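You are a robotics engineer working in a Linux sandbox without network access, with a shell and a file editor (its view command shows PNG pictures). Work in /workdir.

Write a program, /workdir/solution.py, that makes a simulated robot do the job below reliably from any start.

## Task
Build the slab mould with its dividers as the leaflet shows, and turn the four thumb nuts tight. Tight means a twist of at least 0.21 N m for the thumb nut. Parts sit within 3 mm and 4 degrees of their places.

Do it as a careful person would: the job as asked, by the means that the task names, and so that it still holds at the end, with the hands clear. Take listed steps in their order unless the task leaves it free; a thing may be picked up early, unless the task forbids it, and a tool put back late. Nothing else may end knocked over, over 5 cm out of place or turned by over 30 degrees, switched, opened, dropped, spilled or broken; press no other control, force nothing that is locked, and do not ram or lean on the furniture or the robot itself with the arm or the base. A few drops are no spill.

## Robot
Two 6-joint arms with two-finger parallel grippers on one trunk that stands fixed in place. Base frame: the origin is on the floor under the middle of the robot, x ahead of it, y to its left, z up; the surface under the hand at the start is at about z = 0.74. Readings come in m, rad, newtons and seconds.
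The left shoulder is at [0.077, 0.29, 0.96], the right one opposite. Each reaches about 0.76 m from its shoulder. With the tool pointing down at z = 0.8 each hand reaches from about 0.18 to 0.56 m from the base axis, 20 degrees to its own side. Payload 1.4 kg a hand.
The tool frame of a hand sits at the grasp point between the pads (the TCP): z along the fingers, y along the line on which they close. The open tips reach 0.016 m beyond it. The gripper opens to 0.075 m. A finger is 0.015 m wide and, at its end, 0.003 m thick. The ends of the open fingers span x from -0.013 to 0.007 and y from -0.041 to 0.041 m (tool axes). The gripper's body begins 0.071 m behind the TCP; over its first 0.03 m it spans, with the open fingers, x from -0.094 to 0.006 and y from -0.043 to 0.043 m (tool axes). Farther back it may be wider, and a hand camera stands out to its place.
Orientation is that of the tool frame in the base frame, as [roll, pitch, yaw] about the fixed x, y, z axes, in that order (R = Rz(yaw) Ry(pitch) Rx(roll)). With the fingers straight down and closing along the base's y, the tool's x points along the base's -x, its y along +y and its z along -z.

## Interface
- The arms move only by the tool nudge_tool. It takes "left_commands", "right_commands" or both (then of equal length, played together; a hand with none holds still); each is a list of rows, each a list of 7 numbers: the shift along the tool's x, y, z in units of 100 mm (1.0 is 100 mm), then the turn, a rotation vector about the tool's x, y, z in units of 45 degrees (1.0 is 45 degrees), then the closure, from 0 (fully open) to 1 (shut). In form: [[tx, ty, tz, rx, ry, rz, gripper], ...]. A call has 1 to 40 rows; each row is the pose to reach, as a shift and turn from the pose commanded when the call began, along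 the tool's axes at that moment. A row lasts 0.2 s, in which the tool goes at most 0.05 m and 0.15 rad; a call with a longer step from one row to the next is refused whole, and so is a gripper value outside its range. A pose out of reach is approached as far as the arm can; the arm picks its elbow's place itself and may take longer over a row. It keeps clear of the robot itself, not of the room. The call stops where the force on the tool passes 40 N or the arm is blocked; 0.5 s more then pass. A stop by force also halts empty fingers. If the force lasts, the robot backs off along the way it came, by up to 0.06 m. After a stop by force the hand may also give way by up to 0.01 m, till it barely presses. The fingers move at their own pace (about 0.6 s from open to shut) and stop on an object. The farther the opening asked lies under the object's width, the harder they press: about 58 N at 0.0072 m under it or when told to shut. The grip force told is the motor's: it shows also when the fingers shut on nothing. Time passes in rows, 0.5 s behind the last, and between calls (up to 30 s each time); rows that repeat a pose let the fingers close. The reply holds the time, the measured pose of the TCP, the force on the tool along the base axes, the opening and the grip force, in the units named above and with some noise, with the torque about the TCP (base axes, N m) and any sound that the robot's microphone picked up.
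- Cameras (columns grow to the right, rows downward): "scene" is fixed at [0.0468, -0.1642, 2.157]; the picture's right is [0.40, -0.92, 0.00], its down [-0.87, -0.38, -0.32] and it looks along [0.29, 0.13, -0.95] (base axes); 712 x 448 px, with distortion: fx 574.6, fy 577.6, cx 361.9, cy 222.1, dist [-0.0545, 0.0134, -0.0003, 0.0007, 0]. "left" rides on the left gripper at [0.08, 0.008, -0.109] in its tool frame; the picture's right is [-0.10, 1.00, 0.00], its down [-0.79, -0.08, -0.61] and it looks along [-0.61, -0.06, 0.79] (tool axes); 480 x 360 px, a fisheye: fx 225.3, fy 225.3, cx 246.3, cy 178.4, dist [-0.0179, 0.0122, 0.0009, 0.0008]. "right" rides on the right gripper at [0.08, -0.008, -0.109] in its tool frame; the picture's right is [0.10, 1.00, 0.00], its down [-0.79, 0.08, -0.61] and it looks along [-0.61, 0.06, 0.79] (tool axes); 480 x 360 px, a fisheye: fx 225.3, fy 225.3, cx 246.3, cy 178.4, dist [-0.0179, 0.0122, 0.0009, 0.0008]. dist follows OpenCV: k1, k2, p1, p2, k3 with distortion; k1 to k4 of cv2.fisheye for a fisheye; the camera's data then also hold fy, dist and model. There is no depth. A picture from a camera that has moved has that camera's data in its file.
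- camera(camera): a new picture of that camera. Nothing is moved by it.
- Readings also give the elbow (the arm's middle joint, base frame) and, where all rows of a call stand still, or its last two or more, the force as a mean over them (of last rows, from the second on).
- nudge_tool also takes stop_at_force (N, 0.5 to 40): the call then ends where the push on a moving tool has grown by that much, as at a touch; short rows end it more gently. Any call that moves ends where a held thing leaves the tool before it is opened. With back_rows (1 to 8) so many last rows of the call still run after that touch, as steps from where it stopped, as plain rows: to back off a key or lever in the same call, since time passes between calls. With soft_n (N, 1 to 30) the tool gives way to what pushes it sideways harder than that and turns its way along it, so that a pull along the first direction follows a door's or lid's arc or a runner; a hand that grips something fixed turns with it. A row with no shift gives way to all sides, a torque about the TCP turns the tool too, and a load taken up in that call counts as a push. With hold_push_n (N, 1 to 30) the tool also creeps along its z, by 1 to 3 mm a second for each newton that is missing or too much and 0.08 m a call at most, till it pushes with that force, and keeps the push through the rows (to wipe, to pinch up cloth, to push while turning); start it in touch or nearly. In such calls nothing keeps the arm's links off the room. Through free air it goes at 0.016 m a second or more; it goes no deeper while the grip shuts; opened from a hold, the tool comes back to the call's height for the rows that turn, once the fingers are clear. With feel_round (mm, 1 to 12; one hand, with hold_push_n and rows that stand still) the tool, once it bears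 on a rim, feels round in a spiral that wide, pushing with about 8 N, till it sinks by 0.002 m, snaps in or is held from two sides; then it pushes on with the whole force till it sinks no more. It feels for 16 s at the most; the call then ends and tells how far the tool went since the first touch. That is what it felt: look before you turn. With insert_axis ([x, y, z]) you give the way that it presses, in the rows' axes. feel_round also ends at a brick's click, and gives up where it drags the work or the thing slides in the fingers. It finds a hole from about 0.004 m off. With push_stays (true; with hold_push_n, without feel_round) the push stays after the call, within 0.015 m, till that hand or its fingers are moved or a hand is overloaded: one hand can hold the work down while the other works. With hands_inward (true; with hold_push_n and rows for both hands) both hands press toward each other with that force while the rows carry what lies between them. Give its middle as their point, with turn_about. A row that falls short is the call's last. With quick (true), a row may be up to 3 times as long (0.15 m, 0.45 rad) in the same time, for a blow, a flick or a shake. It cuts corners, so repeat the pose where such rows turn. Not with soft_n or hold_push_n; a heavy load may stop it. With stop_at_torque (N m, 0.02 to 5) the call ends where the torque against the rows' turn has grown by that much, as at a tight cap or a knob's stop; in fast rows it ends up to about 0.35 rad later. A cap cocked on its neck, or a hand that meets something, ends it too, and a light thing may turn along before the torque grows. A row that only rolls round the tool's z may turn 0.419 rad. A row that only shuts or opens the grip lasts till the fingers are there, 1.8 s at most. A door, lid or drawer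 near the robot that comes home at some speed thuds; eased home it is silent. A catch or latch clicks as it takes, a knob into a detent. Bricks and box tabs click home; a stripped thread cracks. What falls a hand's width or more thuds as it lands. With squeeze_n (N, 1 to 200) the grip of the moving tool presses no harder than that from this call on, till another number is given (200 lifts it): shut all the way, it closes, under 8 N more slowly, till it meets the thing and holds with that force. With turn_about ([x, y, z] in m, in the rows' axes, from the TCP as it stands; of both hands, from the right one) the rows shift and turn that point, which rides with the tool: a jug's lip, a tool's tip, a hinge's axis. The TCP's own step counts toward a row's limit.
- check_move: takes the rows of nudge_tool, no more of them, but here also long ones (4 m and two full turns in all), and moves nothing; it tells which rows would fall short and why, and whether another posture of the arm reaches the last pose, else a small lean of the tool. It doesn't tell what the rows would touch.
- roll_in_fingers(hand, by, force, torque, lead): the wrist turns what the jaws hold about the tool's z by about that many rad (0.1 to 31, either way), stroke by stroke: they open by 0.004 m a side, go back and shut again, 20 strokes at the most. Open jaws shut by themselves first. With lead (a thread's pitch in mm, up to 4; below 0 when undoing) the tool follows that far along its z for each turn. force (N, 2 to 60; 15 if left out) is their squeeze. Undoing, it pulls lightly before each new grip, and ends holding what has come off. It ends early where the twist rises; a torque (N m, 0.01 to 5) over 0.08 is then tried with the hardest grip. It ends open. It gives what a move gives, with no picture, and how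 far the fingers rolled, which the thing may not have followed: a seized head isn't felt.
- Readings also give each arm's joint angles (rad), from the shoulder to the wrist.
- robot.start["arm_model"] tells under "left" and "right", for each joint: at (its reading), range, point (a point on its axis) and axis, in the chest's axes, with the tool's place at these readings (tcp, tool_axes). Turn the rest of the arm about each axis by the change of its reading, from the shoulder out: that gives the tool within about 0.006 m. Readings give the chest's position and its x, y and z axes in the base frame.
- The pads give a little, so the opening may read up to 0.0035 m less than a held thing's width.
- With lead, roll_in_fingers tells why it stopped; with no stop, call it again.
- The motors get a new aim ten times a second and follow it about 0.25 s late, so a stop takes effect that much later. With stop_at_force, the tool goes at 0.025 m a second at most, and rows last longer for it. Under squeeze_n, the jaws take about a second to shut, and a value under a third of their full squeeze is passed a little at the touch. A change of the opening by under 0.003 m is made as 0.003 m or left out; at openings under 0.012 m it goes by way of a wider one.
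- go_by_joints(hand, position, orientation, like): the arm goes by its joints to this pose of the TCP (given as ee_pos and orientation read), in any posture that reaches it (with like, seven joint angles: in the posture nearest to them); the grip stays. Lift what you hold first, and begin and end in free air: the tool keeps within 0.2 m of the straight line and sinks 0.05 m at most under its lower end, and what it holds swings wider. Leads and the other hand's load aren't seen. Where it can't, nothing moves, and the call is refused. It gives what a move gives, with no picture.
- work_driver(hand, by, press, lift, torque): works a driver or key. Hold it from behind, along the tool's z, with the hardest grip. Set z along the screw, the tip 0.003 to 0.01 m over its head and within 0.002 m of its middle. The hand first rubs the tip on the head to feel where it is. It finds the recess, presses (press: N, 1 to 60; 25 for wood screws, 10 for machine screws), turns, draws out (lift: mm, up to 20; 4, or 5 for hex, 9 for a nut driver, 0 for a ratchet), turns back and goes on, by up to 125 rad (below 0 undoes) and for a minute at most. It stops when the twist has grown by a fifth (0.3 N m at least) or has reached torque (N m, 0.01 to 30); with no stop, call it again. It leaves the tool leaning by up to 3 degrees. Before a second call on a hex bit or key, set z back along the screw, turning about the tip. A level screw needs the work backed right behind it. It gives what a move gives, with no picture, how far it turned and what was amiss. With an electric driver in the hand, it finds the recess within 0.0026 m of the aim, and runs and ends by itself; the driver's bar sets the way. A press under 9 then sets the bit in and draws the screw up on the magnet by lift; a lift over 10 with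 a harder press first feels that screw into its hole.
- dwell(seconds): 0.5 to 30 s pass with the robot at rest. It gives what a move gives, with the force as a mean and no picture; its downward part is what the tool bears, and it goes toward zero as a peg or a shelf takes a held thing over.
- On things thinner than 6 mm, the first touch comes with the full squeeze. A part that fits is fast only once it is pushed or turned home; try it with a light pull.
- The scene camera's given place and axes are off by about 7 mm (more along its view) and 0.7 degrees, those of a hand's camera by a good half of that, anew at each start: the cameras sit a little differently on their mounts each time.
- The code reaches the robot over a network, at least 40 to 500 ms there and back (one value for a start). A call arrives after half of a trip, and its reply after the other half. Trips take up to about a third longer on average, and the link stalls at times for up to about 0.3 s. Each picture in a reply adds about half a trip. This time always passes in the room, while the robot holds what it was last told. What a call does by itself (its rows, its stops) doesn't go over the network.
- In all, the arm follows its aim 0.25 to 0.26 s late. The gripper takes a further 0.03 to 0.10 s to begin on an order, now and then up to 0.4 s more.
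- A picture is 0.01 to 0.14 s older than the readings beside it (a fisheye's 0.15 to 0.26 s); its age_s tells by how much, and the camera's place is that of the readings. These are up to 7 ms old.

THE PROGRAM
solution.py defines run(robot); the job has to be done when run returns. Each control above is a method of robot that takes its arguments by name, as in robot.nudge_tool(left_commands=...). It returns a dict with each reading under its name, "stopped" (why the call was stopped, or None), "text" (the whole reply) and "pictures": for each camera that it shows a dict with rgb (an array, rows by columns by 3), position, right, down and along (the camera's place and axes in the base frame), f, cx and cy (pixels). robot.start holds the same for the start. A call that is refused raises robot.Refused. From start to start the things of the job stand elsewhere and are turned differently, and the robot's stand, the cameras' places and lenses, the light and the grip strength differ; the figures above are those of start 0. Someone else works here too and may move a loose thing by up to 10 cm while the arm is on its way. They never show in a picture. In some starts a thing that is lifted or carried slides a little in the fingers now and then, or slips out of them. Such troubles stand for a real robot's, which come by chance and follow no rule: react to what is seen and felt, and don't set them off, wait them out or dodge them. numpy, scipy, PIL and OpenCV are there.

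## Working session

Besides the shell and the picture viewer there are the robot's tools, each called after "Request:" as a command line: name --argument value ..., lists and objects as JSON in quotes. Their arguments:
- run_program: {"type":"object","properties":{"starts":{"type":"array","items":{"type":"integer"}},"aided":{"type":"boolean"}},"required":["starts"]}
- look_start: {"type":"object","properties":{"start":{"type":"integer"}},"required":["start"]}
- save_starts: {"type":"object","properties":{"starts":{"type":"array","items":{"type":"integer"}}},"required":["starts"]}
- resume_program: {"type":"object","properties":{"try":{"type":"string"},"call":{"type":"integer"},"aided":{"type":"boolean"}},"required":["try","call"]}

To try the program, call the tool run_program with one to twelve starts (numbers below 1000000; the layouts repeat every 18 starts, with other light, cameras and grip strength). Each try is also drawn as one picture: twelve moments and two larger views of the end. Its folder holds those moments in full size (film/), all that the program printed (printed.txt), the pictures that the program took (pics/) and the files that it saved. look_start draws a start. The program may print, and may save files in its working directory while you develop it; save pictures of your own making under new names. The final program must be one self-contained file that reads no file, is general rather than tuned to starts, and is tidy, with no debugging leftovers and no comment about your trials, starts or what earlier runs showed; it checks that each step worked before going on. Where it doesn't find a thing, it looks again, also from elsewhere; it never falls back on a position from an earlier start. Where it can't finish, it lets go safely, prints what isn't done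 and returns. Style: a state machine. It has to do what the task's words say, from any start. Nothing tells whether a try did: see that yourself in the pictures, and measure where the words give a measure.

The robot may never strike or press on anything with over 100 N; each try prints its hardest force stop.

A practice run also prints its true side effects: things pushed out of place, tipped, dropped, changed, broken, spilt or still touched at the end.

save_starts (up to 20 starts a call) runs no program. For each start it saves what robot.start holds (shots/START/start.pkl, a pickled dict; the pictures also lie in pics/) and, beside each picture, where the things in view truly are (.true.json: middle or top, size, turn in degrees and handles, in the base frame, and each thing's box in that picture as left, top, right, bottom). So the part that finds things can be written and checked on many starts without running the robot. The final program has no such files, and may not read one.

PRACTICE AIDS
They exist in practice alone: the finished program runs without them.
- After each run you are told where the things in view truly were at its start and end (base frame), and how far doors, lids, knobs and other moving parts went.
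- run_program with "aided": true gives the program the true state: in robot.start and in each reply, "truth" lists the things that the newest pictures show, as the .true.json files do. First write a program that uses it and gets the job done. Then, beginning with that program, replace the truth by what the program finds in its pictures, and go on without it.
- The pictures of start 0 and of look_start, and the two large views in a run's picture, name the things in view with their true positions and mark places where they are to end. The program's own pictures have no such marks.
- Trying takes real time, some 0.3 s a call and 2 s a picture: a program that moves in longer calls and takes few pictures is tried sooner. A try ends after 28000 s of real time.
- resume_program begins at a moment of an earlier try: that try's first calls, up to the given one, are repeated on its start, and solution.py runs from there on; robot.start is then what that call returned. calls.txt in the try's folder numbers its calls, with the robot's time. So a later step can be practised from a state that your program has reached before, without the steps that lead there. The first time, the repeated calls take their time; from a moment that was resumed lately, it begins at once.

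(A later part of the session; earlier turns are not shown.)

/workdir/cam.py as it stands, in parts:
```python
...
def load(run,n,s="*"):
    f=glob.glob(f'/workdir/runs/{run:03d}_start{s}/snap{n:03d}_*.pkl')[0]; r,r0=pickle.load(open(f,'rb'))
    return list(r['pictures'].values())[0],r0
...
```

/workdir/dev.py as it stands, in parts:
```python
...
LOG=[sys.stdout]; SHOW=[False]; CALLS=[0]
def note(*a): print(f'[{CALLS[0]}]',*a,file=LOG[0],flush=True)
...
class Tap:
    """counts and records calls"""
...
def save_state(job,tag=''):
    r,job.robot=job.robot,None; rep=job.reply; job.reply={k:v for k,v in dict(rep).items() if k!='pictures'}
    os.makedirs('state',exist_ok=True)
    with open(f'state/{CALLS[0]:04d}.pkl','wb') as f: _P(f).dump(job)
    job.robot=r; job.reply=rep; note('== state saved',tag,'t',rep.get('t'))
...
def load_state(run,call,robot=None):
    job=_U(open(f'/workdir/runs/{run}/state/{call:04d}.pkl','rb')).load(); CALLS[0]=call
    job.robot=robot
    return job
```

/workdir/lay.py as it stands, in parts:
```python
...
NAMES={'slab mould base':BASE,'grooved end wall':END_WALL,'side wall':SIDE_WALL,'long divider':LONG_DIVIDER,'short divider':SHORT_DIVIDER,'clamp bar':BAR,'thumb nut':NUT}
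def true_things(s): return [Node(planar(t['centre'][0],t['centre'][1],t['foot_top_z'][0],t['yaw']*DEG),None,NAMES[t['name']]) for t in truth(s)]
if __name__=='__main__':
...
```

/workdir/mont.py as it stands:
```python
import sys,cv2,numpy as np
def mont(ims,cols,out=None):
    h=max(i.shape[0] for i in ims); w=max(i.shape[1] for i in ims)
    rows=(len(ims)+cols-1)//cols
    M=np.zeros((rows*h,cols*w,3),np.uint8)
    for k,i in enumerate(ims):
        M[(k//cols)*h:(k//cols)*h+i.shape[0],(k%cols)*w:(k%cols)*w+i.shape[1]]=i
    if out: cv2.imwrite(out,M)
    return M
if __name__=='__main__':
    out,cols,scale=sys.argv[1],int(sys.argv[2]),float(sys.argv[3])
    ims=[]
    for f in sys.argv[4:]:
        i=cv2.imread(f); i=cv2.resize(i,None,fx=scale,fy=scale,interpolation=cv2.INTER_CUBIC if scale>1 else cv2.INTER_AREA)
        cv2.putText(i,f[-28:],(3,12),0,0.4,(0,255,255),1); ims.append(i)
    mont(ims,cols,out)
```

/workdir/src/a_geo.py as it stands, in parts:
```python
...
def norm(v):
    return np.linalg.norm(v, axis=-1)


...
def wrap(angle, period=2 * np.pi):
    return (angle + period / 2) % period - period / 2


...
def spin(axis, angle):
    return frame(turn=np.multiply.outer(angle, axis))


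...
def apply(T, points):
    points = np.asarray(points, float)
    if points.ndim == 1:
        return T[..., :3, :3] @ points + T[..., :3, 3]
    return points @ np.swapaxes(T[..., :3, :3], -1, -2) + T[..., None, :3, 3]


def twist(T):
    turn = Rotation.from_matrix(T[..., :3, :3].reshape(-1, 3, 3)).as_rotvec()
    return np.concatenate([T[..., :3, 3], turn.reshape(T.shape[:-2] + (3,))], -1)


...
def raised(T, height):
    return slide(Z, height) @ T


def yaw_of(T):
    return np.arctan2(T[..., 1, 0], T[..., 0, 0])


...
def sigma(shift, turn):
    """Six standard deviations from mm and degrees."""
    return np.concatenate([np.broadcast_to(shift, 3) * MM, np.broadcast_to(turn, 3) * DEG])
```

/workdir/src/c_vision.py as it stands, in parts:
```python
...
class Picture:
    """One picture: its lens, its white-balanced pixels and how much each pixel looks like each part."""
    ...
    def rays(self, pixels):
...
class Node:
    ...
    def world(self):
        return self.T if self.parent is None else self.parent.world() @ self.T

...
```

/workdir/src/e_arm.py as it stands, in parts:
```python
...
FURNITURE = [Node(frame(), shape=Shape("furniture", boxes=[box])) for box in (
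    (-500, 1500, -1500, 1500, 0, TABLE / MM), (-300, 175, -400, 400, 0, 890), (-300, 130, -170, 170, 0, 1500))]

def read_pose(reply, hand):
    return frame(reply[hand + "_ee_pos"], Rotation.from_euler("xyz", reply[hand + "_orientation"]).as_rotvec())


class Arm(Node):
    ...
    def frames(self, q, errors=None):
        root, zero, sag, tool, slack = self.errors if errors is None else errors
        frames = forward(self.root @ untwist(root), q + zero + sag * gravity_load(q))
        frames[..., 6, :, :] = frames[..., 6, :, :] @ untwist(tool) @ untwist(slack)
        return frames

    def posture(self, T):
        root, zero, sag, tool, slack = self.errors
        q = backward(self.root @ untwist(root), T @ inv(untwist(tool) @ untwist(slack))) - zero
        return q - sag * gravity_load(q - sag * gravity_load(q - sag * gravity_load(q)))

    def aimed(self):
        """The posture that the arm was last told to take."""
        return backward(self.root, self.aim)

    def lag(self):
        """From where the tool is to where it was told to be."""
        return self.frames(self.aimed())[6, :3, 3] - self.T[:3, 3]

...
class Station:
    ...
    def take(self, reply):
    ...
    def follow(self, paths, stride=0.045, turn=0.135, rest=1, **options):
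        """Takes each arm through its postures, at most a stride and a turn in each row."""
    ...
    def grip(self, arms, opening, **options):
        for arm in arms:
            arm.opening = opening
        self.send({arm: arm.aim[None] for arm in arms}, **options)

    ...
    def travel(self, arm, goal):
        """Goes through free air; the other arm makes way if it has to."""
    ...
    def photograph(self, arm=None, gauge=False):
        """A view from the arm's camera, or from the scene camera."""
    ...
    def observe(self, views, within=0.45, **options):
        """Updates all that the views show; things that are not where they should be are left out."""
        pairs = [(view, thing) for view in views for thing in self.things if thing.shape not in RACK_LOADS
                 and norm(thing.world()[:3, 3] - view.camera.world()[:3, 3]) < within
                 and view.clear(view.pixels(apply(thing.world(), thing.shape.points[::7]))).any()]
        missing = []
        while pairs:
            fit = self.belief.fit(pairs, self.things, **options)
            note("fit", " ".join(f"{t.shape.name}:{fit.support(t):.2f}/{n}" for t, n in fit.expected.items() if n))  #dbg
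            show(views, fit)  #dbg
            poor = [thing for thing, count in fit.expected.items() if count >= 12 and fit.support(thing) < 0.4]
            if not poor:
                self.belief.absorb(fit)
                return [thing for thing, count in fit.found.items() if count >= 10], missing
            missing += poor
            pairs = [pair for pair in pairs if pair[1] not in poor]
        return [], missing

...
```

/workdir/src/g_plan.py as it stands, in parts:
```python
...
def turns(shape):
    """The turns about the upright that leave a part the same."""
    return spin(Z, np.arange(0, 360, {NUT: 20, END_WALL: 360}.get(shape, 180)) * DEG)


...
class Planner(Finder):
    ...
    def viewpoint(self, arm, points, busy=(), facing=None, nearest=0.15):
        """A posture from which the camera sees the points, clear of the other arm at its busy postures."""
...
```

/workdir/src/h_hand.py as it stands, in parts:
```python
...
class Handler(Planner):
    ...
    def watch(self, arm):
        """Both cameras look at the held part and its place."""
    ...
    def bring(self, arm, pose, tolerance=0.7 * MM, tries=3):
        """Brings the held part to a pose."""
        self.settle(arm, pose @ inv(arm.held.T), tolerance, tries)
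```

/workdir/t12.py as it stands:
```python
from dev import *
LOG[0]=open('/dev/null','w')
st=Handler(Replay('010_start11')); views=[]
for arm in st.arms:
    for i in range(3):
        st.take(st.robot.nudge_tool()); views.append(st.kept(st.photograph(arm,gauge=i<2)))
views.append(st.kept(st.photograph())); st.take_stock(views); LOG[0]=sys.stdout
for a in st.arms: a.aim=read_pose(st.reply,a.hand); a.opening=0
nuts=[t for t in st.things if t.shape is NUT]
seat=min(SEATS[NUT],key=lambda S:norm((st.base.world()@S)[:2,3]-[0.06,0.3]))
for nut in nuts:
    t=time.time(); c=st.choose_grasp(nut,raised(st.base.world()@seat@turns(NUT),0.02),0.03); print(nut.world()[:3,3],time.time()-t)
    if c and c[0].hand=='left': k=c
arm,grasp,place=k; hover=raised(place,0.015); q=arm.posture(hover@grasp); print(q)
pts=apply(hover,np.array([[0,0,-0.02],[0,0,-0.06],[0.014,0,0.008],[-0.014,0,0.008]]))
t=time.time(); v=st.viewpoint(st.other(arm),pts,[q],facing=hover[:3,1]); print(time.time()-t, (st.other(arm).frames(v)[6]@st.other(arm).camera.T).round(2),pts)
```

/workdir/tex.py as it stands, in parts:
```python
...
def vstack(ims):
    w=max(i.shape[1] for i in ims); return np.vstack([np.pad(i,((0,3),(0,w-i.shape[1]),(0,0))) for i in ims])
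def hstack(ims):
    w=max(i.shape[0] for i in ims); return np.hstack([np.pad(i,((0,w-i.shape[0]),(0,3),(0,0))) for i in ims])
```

View /workdir/v/a.png

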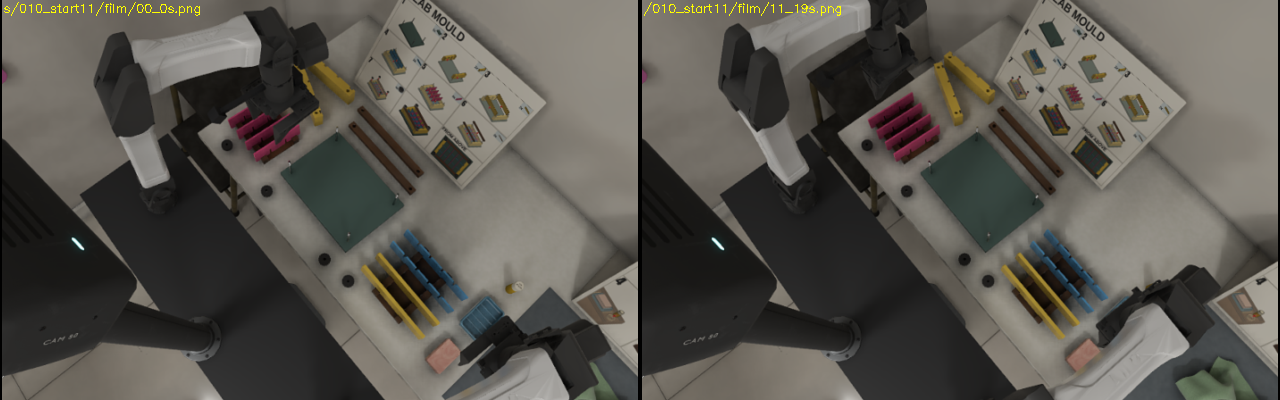

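```bash
cd /workdir; export OMP_NUM_THREADS=1 OPENBLAS_NUM_THREADS=1; python3 - <<'E'
from dev import *
s=pickle.load(open('shots/0/start.pkl','rb')); P=Picture(s['pictures']['scene'])
for px in [(330,340),(400,372),(500,420),(108,352),(150,268)]:
    r=P.given[:3,:3]@P.rays(np.array([px],float))[0]; e=P.given[:3,3]
    print(px,[(e+r*(z-e[2])/r[2]).round(3) for z in (0.85,0.89)])
E
sed -i 's/(-300, 175, -400, 400, 0, 890), (-300, 130, -170, 170, 0, 1500)/(-300, 160, -420, 420, 0, 890), (-300, 70, -70, 70, 0, 1500)/' src/e_arm.py; python3 t12.py
```

```text
(330, 340) [array([ 0.167, -0.034,  0.85 ]), array([ 0.163, -0.038,  0.89 ])]
(400, 372) [array([ 0.164, -0.205,  0.85 ]), array([ 0.161, -0.204,  0.89 ])]
(500, 420) [array([ 0.156, -0.443,  0.85 ]), array([ 0.153, -0.435,  0.89 ])]
(108, 352) [array([-0.06 ,  0.415,  0.85 ]), array([-0.057,  0.397,  0.89 ])]
(150, 268) [array([0.148, 0.424, 0.85 ]), array([0.145, 0.406, 0.89 ])]
[13] grasp thumb nut left 0.36 [ 0. -0. 20.] tilt 5
[0.26740504 0.37358687 0.73999803] 0.10753703117370605
[13] grasp thumb nut left 0.3 [ 0.  1. 20.] tilt 5
[0.26899572 0.20535607 0.73999303] 0.01813220977783203
[13] grasp thumb nut left 0.3 [ 0.  0. 20.] tilt 5
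[ 0.26866404 -0.02070281  0.73999111] 0.02158379554748535
[13] grasp thumb nut left 0.3 [ 0.  0. 20.] tilt 5
[ 0.27780541 -0.09593271  0.73998912] 0.02122330665588379
[-0.40253455  0.27322305  1.73540766  1.04349283 -0.00115251  0.50108686]
[13] viewpoint right 2.91 [ 1.04  0.44  1.48  0.98 -0.16  1.94]
0.09748411178588867 [[ 0.73  0.32  0.6   0.19]
 [ 0.62 -0.68 -0.39  0.14]
 [ 0.29  0.66 -0.7   0.98]
 [ 0.    0.    0.    1.  ]] [[0.3457374  0.20249138 0.82596417]
 [0.34576622 0.20246851 0.78596419]
 [0.3460762  0.21650278 0.85395642]
 [0.34535826 0.18851199 0.8539719 ]]
```

Request:
run_program --starts '[11]' --aided true

```text
start 11: the program crashed; ended at 60 s after 29 calls; force stops 0; side effects: sl nut2 is still touched; picture: runs/011_start11/film.png
truly, at the start (base frame, m): slab mould base middle [0.417, 0.088, 0.784], turned -92.0 degrees; grooved end wall middle [0.525, 0.35, 0.762], turned 69.0 degrees; side wall middle [0.32, -0.197, 0.768], turned -91.0 degrees; long divider middle [0.41, -0.2, 0.768], turned -91.0 degrees; clamp bar middle [0.556, 0.089, 0.746], turned -92.0 degrees; grooved end wall middle [0.601, 0.352, 0.762], turned 94.0 degrees; side wall middle [0.365, -0.198, 0.768], turned -91.0 degrees; long divider middle [0.455, -0.201, 0.768], turned -91.0 degrees; clamp bar middle [0.605, 0.11, 0.746], turned -92.0 degrees; short divider middle [0.375, 0.404, 0.768], turned -3.0 degrees; short divider middle [0.373, 0.364, 0.768], turned -3.0 degrees; short divider middle [0.37, 0.324, 0.768], turned -3.0 degrees; short divider middle [0.368, 0.284, 0.768], turned -3.0 degrees; thumb nut middle [0.27, 0.205, 0.748], turned -141.0 degrees; thumb nut middle [0.278, -0.096, 0.748], turned 39.0 degrees; thumb nut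 middle [0.268, 0.372, 0.748], turned 179.0 degrees
truly, at the end (base frame, m): slab mould base middle [0.417, 0.088, 0.784], turned -92.0 degrees; grooved end wall middle [0.525, 0.35, 0.762], turned 69.0 degrees; side wall middle [0.32, -0.197, 0.768], turned -91.0 degrees; long divider middle [0.41, -0.2, 0.768], turned -91.0 degrees; clamp bar middle [0.556, 0.089, 0.746], turned -92.0 degrees; grooved end wall middle [0.601, 0.352, 0.762], turned 94.0 degrees; side wall middle [0.365, -0.198, 0.768], turned -91.0 degrees; long divider middle [0.455, -0.201, 0.768], turned -91.0 degrees; clamp bar middle [0.605, 0.11, 0.746], turned -92.0 degrees; short divider middle [0.375, 0.404, 0.768], turned -3.0 degrees; short divider middle [0.373, 0.364, 0.768], turned -3.0 degrees; short divider middle [0.37, 0.324, 0.768], turned -3.0 degrees; short divider middle [0.368, 0.284, 0.768], turned -3.0 degrees; thumb nut middle [0.27, 0.205, 0.748], turned -141.0 degrees; thumb nut middle [0.278, -0.096, 0.748], turned 39.0 degrees; thumb nut middle [0.346, 0.201, 0.846], turned 8.0 degrees
Traceback (most recent call last):
  File "solution.py", line 17, in run
    st.watch(arm); st.bring(arm,raised(st.base.world()@rel,h))
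    ~~~~~~~~^^^^^
  File "/workdir/src/h_hand.py", line 53, in watch
    raise Trouble(f"the {arm.held.shape.name} is not seen in the hand")
dev.Trouble: the thumb nut is not seen in the hand
```

```bash
cd /workdir/runs/011_start11; sed -n '/state saved/,$p' log.txt | cut -c1-260; ls fits; python3 ../../mont.py ../../v/a.png 1 1 fits/0029_0.jpg; python3 - <<'E'
import cv2,glob,numpy as np
f=sorted(glob.glob('fits/*.jpg')); a=np.hstack([cv2.imread(x) for x in f if x[5:9] not in('0013','0029')][:2]); b=cv2.imread('fits/0029_0.jpg'); cv2.imwrite('../../v/a.png',np.vstack([a,b]))
E
```

```text
[13] == state saved  t 17.8
[13] grasp thumb nut left 0.36 [ 0. -0. 20.] tilt 5
[15] fit short divider:0.59/120 short divider:0.75/122 short divider:0.98/104 short divider:1.00/28 thumb nut:0.97/33
[17] fit short divider:0.92/86 short divider:0.81/95 short divider:0.99/87 short divider:0.94/16 thumb nut:0.85/33
[18]     miss [-1.2  2.   3.4] [1.4 2.2 3.4] [-11.  -0.   5.  -5.   9.  -7.]
[19]     miss [-0.6  0.1 -0.2] [0.6 0.2 0.3] [-7.  1.  4. -5.  2. -8.]
[20] gripped 26.9 57.6
[21] == state saved  t 44.6
[23] viewpoint right 2.63 [0.75 0.34 1.92 0.18 0.31 1.53]
[26] fit base:0.97/428 short divider:0.90/20 short divider:0.98/57 short divider:0.98/85 short divider:0.95/154 end wall:1.00/101 end wall:0.93/88 clamp bar:1.00/101 clamp bar:0.95/160 thumb nut:0.83/11 thumb nut:0.90/67 thumb nut:0.98/64 thumb nut:0.97/64 sid
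[26]   in hand [ 0.7  0.  -0.1 -0.   0.2  0. ] []
[26]     miss [-3.1  1.7  7.5] [3.3 1.9 7.6] [ 3.  1.  3. -6. -2.  9.]
[27]     miss [ 0.1 -0.1 -0. ] [0.1 0.1 0.1] [ 3.  2.  0. -3. -3. 12.]
[29] fit base:0.97/430 short divider:0.94/16 short divider:0.98/53 short divider:0.96/80 short divider:0.95/151 end wall:1.00/98 end wall:0.94/85 clamp bar:0.98/101 clamp bar:0.97/159 thumb nut:0.75/11 thumb nut:0.93/67 thumb nut:0.98/64 thumb nut:1.00/64 side
[29]   in hand [ 0.1 -0.   0.1  0.   0.1  0. ] []
0013_0.jpg
0015_0.jpg
0017_0.jpg
0026_0.jpg
0029_0.jpg
```

View /workdir/v/a.png

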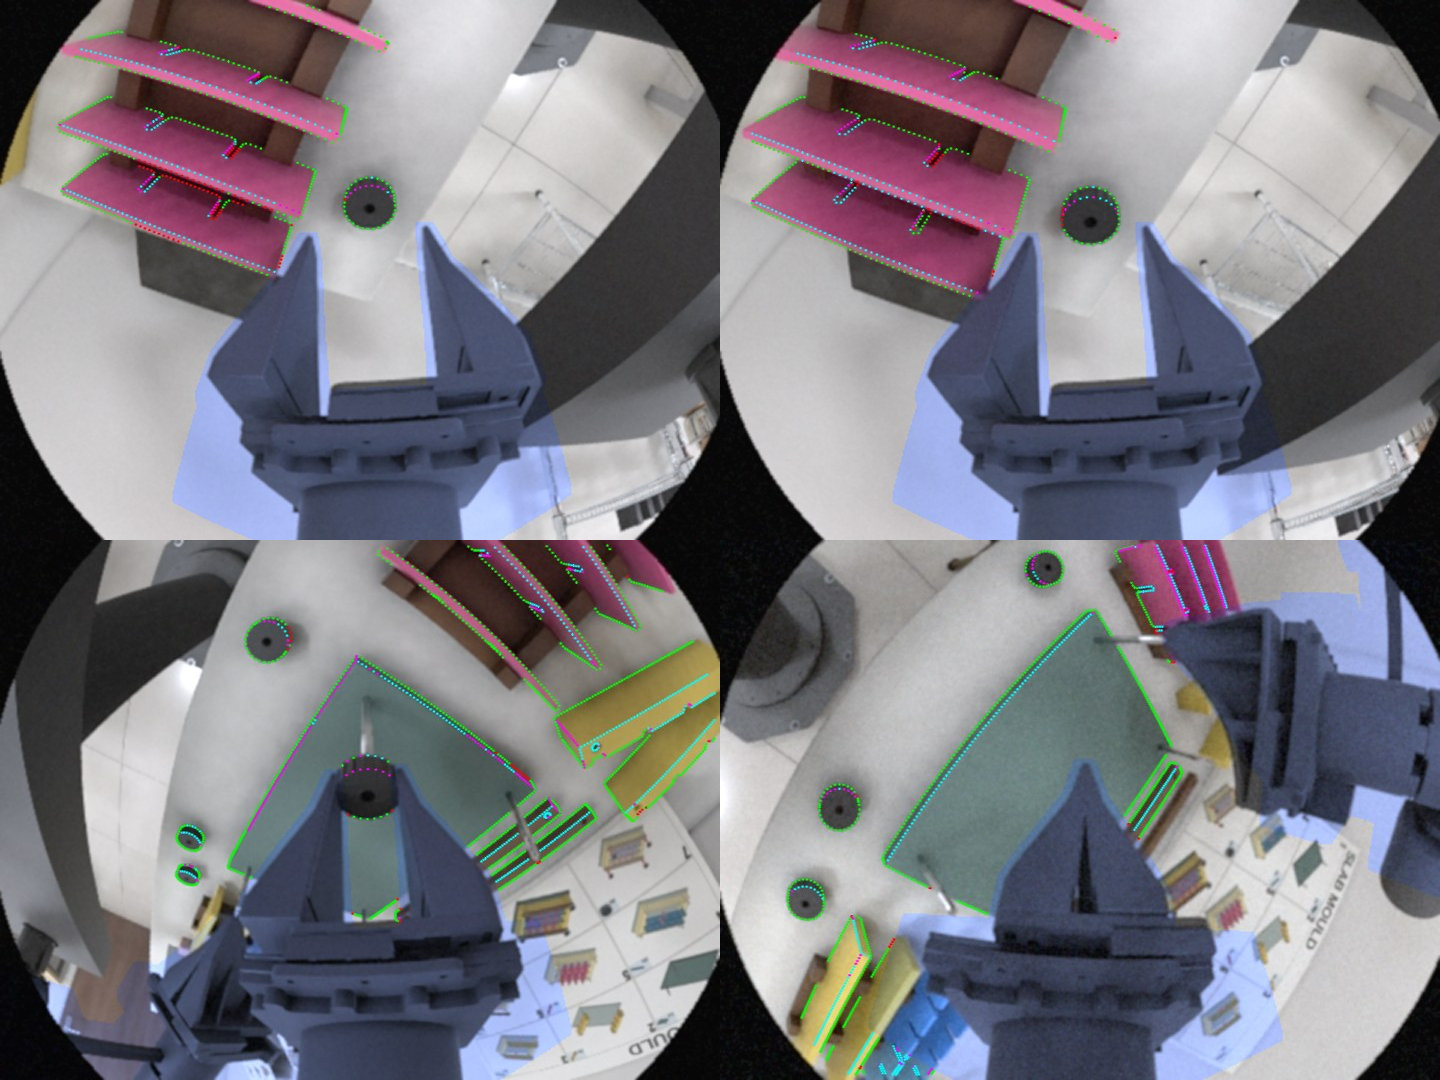

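```bash
cd /workdir; sed -i 's/if count >= 10\], missing/if count >= 6], missing/' src/e_arm.py; cat > solution.py <<'E'
import sys; sys.path.insert(0,'/workdir')
from dev import *
def run(robot):
    LOG[0]=open('log.txt','w'); SHOW[0]=True
    st=load_state('011_start11',21); st.robot=Tap(robot); arm=st.arms[0]; other=st.arms[1]; nut=arm.held
    seat=min(SEATS[NUT],key=lambda S:norm((st.base.world()@S)[:2,3]-[0.06,0.3]))
    places=st.base.world()@seat@turns(NUT); q=arm.posture(places@inv(nut.T)); rel=seat@turns(NUT)[np.argmin(abs(q[:,5]-0.9))]
    def at(z): return raised(st.base.world()@rel,(z-71)*MM)
    st.travel(arm,arm.posture(at(105)@inv(nut.T)))
    pts=apply(at(85),np.array([[0,0,0.0],[0,0,-0.04],[0.0,0,0.008]]))
    st.travel(other,st.viewpoint(other,pts,[arm.q],facing=at(0)[:3,0]))
    for h in (97,92):
        st.watch(arm); st.bring(arm,at(h))
    def rep(tag):
        r=st.reply; note(tag,(twist(inv(st.base.world()@rel)@nut.world())/sigma(1,1)+[0,0,71,0,0,0]).round(1),'lag',(arm.lag()/MM).round(1),'F',r['left_wrist_force'],r['left_ft_torque'],round(arm.width/MM,1))
    rep('hover'); save_state(st)
    for i in range(7):
        st.follow({arm:arm.posture(raised(arm.frames(arm.aimed())[6],-0.002))[None]}); rep('down')
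    st.watch(arm); rep('seen'); save_state(st)
    for i in range(5):
        r=st.robot.roll_in_fingers(hand='left',by=6.28,force=15,torque=0.3,lead=1.0); st.take(r); arm.aim=read_pose(r,'left'); rep('rolled'); note(r['text'])
        st.photograph(other); st.photograph(arm)
E
```

```text
(no output)
```

Request:
resume_program --try "runs/011_start11" --call 21 --aided true

```text
start 11: the program ran to its end; ended at 179 s after 34 calls; force stops 0; side effects: none; picture: runs/012_start11/film.png
truly, at the start (base frame, m): slab mould base middle [0.417, 0.088, 0.784], turned -92.0 degrees; grooved end wall middle [0.525, 0.35, 0.762], turned 69.0 degrees; side wall middle [0.32, -0.197, 0.768], turned -91.0 degrees; long divider middle [0.41, -0.2, 0.768], turned -91.0 degrees; clamp bar middle [0.556, 0.089, 0.746], turned -92.0 degrees; grooved end wall middle [0.601, 0.352, 0.762], turned 94.0 degrees; side wall middle [0.365, -0.198, 0.768], turned -91.0 degrees; long divider middle [0.455, -0.201, 0.768], turned -91.0 degrees; clamp bar middle [0.605, 0.11, 0.746], turned -92.0 degrees; short divider middle [0.375, 0.404, 0.768], turned -3.0 degrees; short divider middle [0.373, 0.364, 0.768], turned -3.0 degrees; short divider middle [0.37, 0.324, 0.768], turned -3.0 degrees; short divider middle [0.368, 0.284, 0.768], turned -3.0 degrees; thumb nut middle [0.27, 0.205, 0.748], turned -141.0 degrees; thumb nut middle [0.278, -0.096, 0.748], turned 39.0 degrees; thumb nut middle [0.268, 0.372, 0.748], turned 179.0 degrees
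truly, at the end (base frame, m): slab mould base middle [0.418, 0.087, 0.784], turned -92.0 degrees; grooved end wall middle [0.525, 0.35, 0.762], turned 69.0 degrees; side wall middle [0.32, -0.197, 0.768], turned -91.0 degrees; long divider middle [0.41, -0.2, 0.768], turned -91.0 degrees; clamp bar middle [0.556, 0.089, 0.746], turned -92.0 degrees; grooved end wall middle [0.601, 0.352, 0.762], turned 94.0 degrees; side wall middle [0.365, -0.198, 0.768], turned -91.0 degrees; long divider middle [0.455, -0.201, 0.768], turned -91.0 degrees; clamp bar middle [0.605, 0.11, 0.746], turned -92.0 degrees; short divider middle [0.375, 0.404, 0.768], turned -3.0 degrees; short divider middle [0.373, 0.364, 0.768], turned -3.0 degrees; short divider middle [0.37, 0.324, 0.768], turned -3.0 degrees; short divider middle [0.368, 0.284, 0.768], turned -3.0 degrees; thumb nut middle [0.27, 0.205, 0.748], turned -141.0 degrees; thumb nut middle [0.278, -0.096, 0.748], turned 39.0 degrees; thumb nut middle [0.348, 0.202, 0.824], turned 146.0 degrees
```

```bash
cd /workdir/runs/012_start11; grep -v "] fit" log.txt | cut -c1-700 | grep -v "^left_\|^right_\|^chest\|^t:" ; cat calls.txt | tail -22 | cut -c1-100; ls pics; python3 ../../mont.py ../../v/a.png 3 1 $(ls pics/*right.png | tail -6)
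```

```text
[23] viewpoint right 2.83 [0.55 0.85 1.54 0.17 0.87 1.37]
[26]   in hand [ 0.8 -0.  -0.1  0.   0.2  0. ] []
[26]     miss [-2.7  4.3  7.3] [2.9 4.5 7.3] [-1. -2.  2. -2. -3.  6.]
[27]     miss [-0.5 -0.4  0.4] [0.7 0.5 0.5] [ 1.  3. -3. -0. -3.  2.]
[28]     miss [ 0.4  0.2 -0.1] [0.4 0.2 0.1] [ 1.  6. -7.  5. -4. -1.]
[30]   in hand [ 0.1 -0.   0.1  0.   0.1  0. ] []
[30]     miss [ 0.2 -0.3  4.9] [0.3 0.5 5. ] [ 0.  6. -8.  5. -5. -2.]
[31]     miss [-0.  -0.2  0.5] [0.1 0.2 0.6] [-2.  2. -0. -4.  1. -3.]
[31] hover [-0.2  0.1 92.5  0.4  0.   0.1] lag [ 0.3 -0.9 -0.6] F [-1.6, -0.1, 0.6] [-0.02, 0.0, -0.02] 26.9
[31] == state saved  t 63.3
[32] down [-0.8 -0.7 90.9  0.4  0.   0.1] lag [-0.6 -0.6 -1. ] F [-0.6, -0.3, -0.3] [0.0, 0.01, 0.01] 26.9
[33] down [-0.7 -1.1 88.6  0.4  0.   0.1] lag [-1.  -0.8 -0.7] F [-0.8, 1.5, 0.2] [-0.02, 0.0, -0.03] 26.9
[34] down [-0.6 -0.9 87.3  0.3  0.   0. ] lag [-0.6 -0.8 -1.4] F [-0.1, 0.3, -0.6] [0.02, 0.02, -0.01] 26.9
[35] down [-0.  -0.2 84.7  0.5 -0.3 -0. ] lag [ 0.  -1.  -0.7] F [0.3, -0.4, 0.2] [0.0, 0.04, -0.01] 26.9
[36] down [ 0.4 -0.3 83.6  0.3 -0.2  0.1] lag [ 0.2 -1.4 -1.7] F [0.2, -0.1, 1.3] [0.02, 0.01, 0.02] 26.9
[37] down [ 0.4 -0.3 81.1  0.4 -0.3  0. ] lag [ 0.2 -1.4 -1.2] F [0.8, 0.9, -0.6] [0.03, 0.03, -0.01] 26.9
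[38] down [ 0.1  0.3 79.7  0.4 -0.1 -0.1] lag [ 0.7 -1.1 -1.8] F [-2.3, 0.7, -1.4] [-0.05, -0.21, 0.02] 26.9
[40]   in hand [-0.  -0.  -0.   0.   0.1  0. ] []
[40] seen [ 1.2 -0.2 79.2  0.3 -0.2 -0.1] lag [ 0.8 -1.2 -1.5] F [-2.3, 0.7, -1.4] [-0.05, -0.21, 0.02] 26.9
[40] == state saved  t 73.1
[41] rolled [ 3.7 -0.4 82.7  0.1  0.6  1.9] lag [0. 0. 0.] F [-0.3, 0.8, 0.1] [0.01, 0.03, 0.01] 42.2
[41] t: 103.8
fingers rolled: 6.283
strokes: 3
[44] rolled [ 4.3 -0.7 85.5 -0.3  0.6  2.5] lag [0. 0. 0.] F [-0.5, 0.2, 0.4] [-0.01, 0.03, 0.03] 43.2
[44] t: 133.5
fingers rolled: 6.283
strokes: 3
[47] roll_in_fingers t: 169.3 | left_ee_pos: [0.3402, 0.2032, 0.8469] | left_orientation: [-3.077, -0.021, -2.082] | left_wrist_force: [0.2, 0.6, -0.4] | left_mean force: [-0.96, 0.19, 0.83] | left_ft_torque: [-0.02, -0.03, -0.04] | left_gripper_width: 0.0 | left_gripper_force: 9.8 | left_joint a ... elbow: [0.247, -0.1849, 1.132] | chest position: [0.0001, -0.0, 0.9599] | chest axes: [[1.0, 0.0, 0.0], [0.0, 1.0, 0.0], [0.0, 0.0, 1.0]] | fingers rolled: 4.014 | strokes: 2 | stopped: the grip shut on nothing
[47] rolled [  0.9   8.2  91.3  11.8  -0.  132.1] lag [0. 0. 0.] F [0.2, 0.6, -0.4] [-0.02, -0.03, -0.04] 0.0
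[47] t: 169.3
fingers rolled: 4.014
strokes: 2
stopped: the grip shut on nothing
[50] roll_in_fingers t: 173.3 | left_ee_pos: [0.3404, 0.2032, 0.847] | left_orientation: [-3.077, -0.021, -2.082] | left_wrist_force: [-0.4, 0.4, -0.3] | left_mean force: [-0.37, 0.29, 0.04] | left_ft_torque: [-0.02, 0.01, -0.05] | left_gripper_width: 0.0 | left_gripper_force: 10.7 | left_joint a ... .247, -0.1849, 1.132] | chest position: [0.0001, -0.0, 0.9599] | chest axes: [[1.0, 0.0, 0.0], [0.0, 1.0, 0.0], [0.0, 0.0, 1.0]] | fingers rolled: 0.0 | strokes: 0 | stopped: the jaws are shut, and hold nothing
[50] rolled [  0.8   8.   91.4  11.8  -0.  132.1] lag [0. 0. 0.] F [-0.4, 0.4, -0.3] [-0.02, 0.01, -0.05] 0.0
[50] t: 173.3
fingers rolled: 0.0
strokes: 0
stopped: the jaws are shut, and hold nothing
[53] roll_in_fingers t: 177.2 | left_ee_pos: [0.3405, 0.2032, 0.847] | left_orientation: [-3.077, -0.021, -2.082] | left_wrist_force: [-0.6, -0.7, -0.2] | left_mean force: [-0.69, 0.11, 0.24] | left_ft_torque: [-0.02, 0.02, -0.03] | left_gripper_width: 0.0 | left_gripper_force: 9.9 | left_joint a ... .247, -0.1849, 1.132] | chest position: [0.0001, -0.0, 0.9599] | chest axes: [[1.0, 0.0, 0.0], [0.0, 1.0, 0.0], [0.0, 0.0, 1.0]] | fingers rolled: 0.0 | strokes: 0 | stopped: the jaws are shut, and hold nothing
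[53] rolled [  0.8   7.9  91.4  11.8  -0.  132.1] lag [0. 0. 0.] F [-0.6, -0.7, -0.2] [-0.02, 0.02, -0.03] 0.0
[53] t: 177.2
fingers rolled: 0.0
strokes: 0
stopped: the jaws are shut, and hold nothing
34 67.6 s nudge_tool
35 69.0 s nudge_tool
36 70.4 s nudge_tool
37 71.8 s nudge_tool
38 73.1 s nudge_tool
39 73.6 s camera
40 74.4 s camera
41 103.8 s roll_in_fingers
42 104.2 s camera
43 105.0 s camera
44 133.5 s roll_in_fingers
45 134.0 s camera
46 134.8 s camera
47 169.3 s roll_in_fingers
48 169.8 s camera
49 170.5 s camera
50 173.3 s roll_in_fingers
51 173.8 s camera
52 174.5 s camera
53 177.2 s roll_in_fingers
54 177.7 s camera
55 178.5 s camera
033_left.json
033_left.png
034_right.json
034_right.png
037_left.json
037_left.png
038_right.json
038_right.png
050_left.json
050_left.png
051_right.json
051_right.png
054_right.json
054_right.png
055_left.json
055_left.png
058_right.json
058_right.png
059_left.json
059_left.png
062_right.json
062_right.png
063_left.json
063_left.png
065_right.json
065_right.png
066_left.json
066_left.png
068_right.json
068_right.png
069_left.json
069_left.png
```

View /workdir/v/a.png

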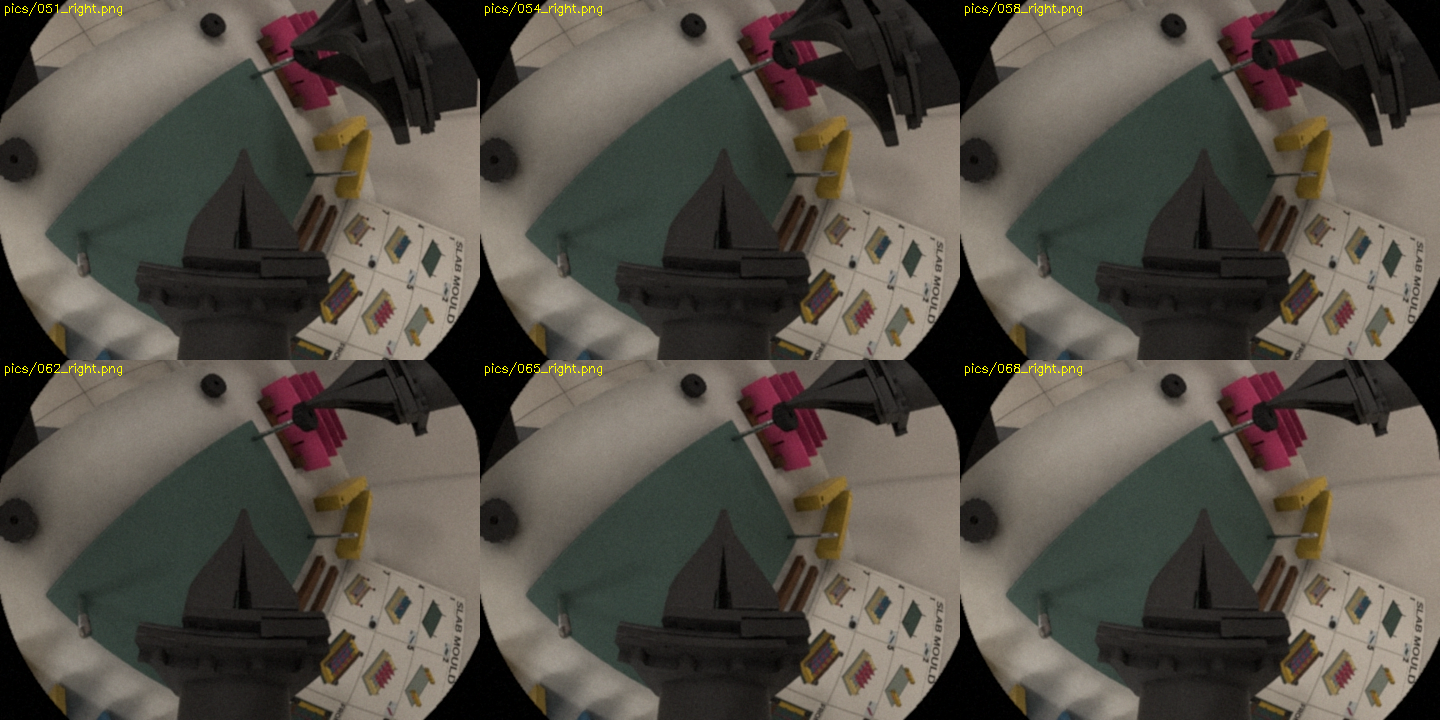

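```bash
cd /workdir; cat > solution.py <<'E'
import sys; sys.path.insert(0,'/workdir')
from dev import *
def run(robot):
    LOG[0]=open('log.txt','w'); SHOW[0]=True
    st=load_state('012_start11',40); st.robot=Tap(robot); arm=st.arms[0]; other=st.arms[1]; nut=arm.held
    seat=min(SEATS[NUT],key=lambda S:norm((st.base.world()@S)[:2,3]-[0.06,0.3]))
    G=inv(nut.T)
    def rep(tag):
        r=st.reply; T=inv(st.base.world()@seat)@arm.T@inv(G)
        note(tag,(T[:3,3]/MM+[0,0,71]).round(1),round(yaw_of(T)/DEG),'lag',(arm.lag()/MM).round(1),((arm.aimed()-arm.q)*1e3).round(),'F',r['left_wrist_force'],r['left_ft_torque'],round(arm.width/MM,1),r['left_gripper_force'],r['t'])
    def tr():
        r=st.robot.camera(camera='right'); t=min(r['truth']['things'] if isinstance(r['truth'],dict) else r['truth'],key=lambda t:norm(np.array(t['centre'][:2])-[0.347,0.202])); note('   TRUE',t['name'],t['centre'],t['yaw'],t['tilt'],t['foot_top_z'])
        return t
    tr()
    for i in range(4):
        st.follow({arm:arm.posture(raised(arm.frames(arm.aimed())[6],-0.002))[None]}); rep('down'); t=tr()
    yaws=np.arange(-180,180,5)*DEG
    def posture(yaw,z): return arm.posture(raised(st.base.world()@seat@spin(Z,yaw),(z-71)*MM)@G)
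    y0=yaws[np.argmin(abs(posture(yaws,75)[:,5]))]
    z=(t['foot_top_z'][0]-0.74)/MM
    for k in range(18):
        st.grip([arm],0.042,squeeze_n=12)
        now=y0+wrap(yaw_of(inv(st.base.world()@seat)@arm.T@inv(G))-y0)
        st.follow({arm:posture(np.linspace(now,y0+1.7,20),z)},turn=0.35,quick=True); rep('back')
        st.grip([arm],0.0); rep('shut')
        try: st.follow({arm:posture(np.linspace(y0+1.7,y0-1.7,20),z-1)},turn=0.3,quick=True,stop_at_torque=0.3)
        except Trouble as e: note(e)
        rep('turned'); t=tr(); z=(t['foot_top_z'][0]-0.74)/MM
    save_state(st)
E
```

```text
(no output)
```

Request:
resume_program --try "runs/012_start11" --call 40 --aided true

```text
start 11: the program ran to its end; ended at 334 s after 132 calls; force stops 0; side effects: sl nut2 is still touched; picture: runs/013_start11/film.png
truly, at the start (base frame, m): slab mould base middle [0.417, 0.088, 0.784], turned -92.0 degrees; grooved end wall middle [0.525, 0.35, 0.762], turned 69.0 degrees; side wall middle [0.32, -0.197, 0.768], turned -91.0 degrees; long divider middle [0.41, -0.2, 0.768], turned -91.0 degrees; clamp bar middle [0.556, 0.089, 0.746], turned -92.0 degrees; grooved end wall middle [0.601, 0.352, 0.762], turned 94.0 degrees; side wall middle [0.365, -0.198, 0.768], turned -91.0 degrees; long divider middle [0.455, -0.201, 0.768], turned -91.0 degrees; clamp bar middle [0.605, 0.11, 0.746], turned -92.0 degrees; short divider middle [0.375, 0.404, 0.768], turned -3.0 degrees; short divider middle [0.373, 0.364, 0.768], turned -3.0 degrees; short divider middle [0.37, 0.324, 0.768], turned -3.0 degrees; short divider middle [0.368, 0.284, 0.768], turned -3.0 degrees; thumb nut middle [0.27, 0.205, 0.748], turned -141.0 degrees;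 thumb nut middle [0.278, -0.096, 0.748], turned 39.0 degrees; thumb nut middle [0.268, 0.372, 0.748], turned 179.0 degrees
truly, at the end (base frame, m): slab mould base middle [0.416, 0.089, 0.784], turned -92.0 degrees; grooved end wall middle [0.525, 0.35, 0.762], turned 69.0 degrees; side wall middle [0.32, -0.197, 0.768], turned -91.0 degrees; long divider middle [0.41, -0.2, 0.768], turned -91.0 degrees; clamp bar middle [0.556, 0.089, 0.746], turned -92.0 degrees; grooved end wall middle [0.601, 0.352, 0.762], turned 94.0 degrees; side wall middle [0.365, -0.198, 0.768], turned -91.0 degrees; long divider middle [0.455, -0.201, 0.768], turned -91.0 degrees; clamp bar middle [0.605, 0.11, 0.746], turned -92.0 degrees; short divider middle [0.375, 0.404, 0.768], turned -3.0 degrees; short divider middle [0.373, 0.364, 0.768], turned -3.0 degrees; short divider middle [0.37, 0.324, 0.768], turned -3.0 degrees; short divider middle [0.368, 0.284, 0.768], turned -3.0 degrees; thumb nut middle [0.27, 0.205, 0.748], turned -141.0 degrees; thumb nut middle [0.278, -0.096, 0.748], turned 39.0 degrees; thumb nut middle [0.345, 0.204, 0.821], turned -12.0 degrees
```

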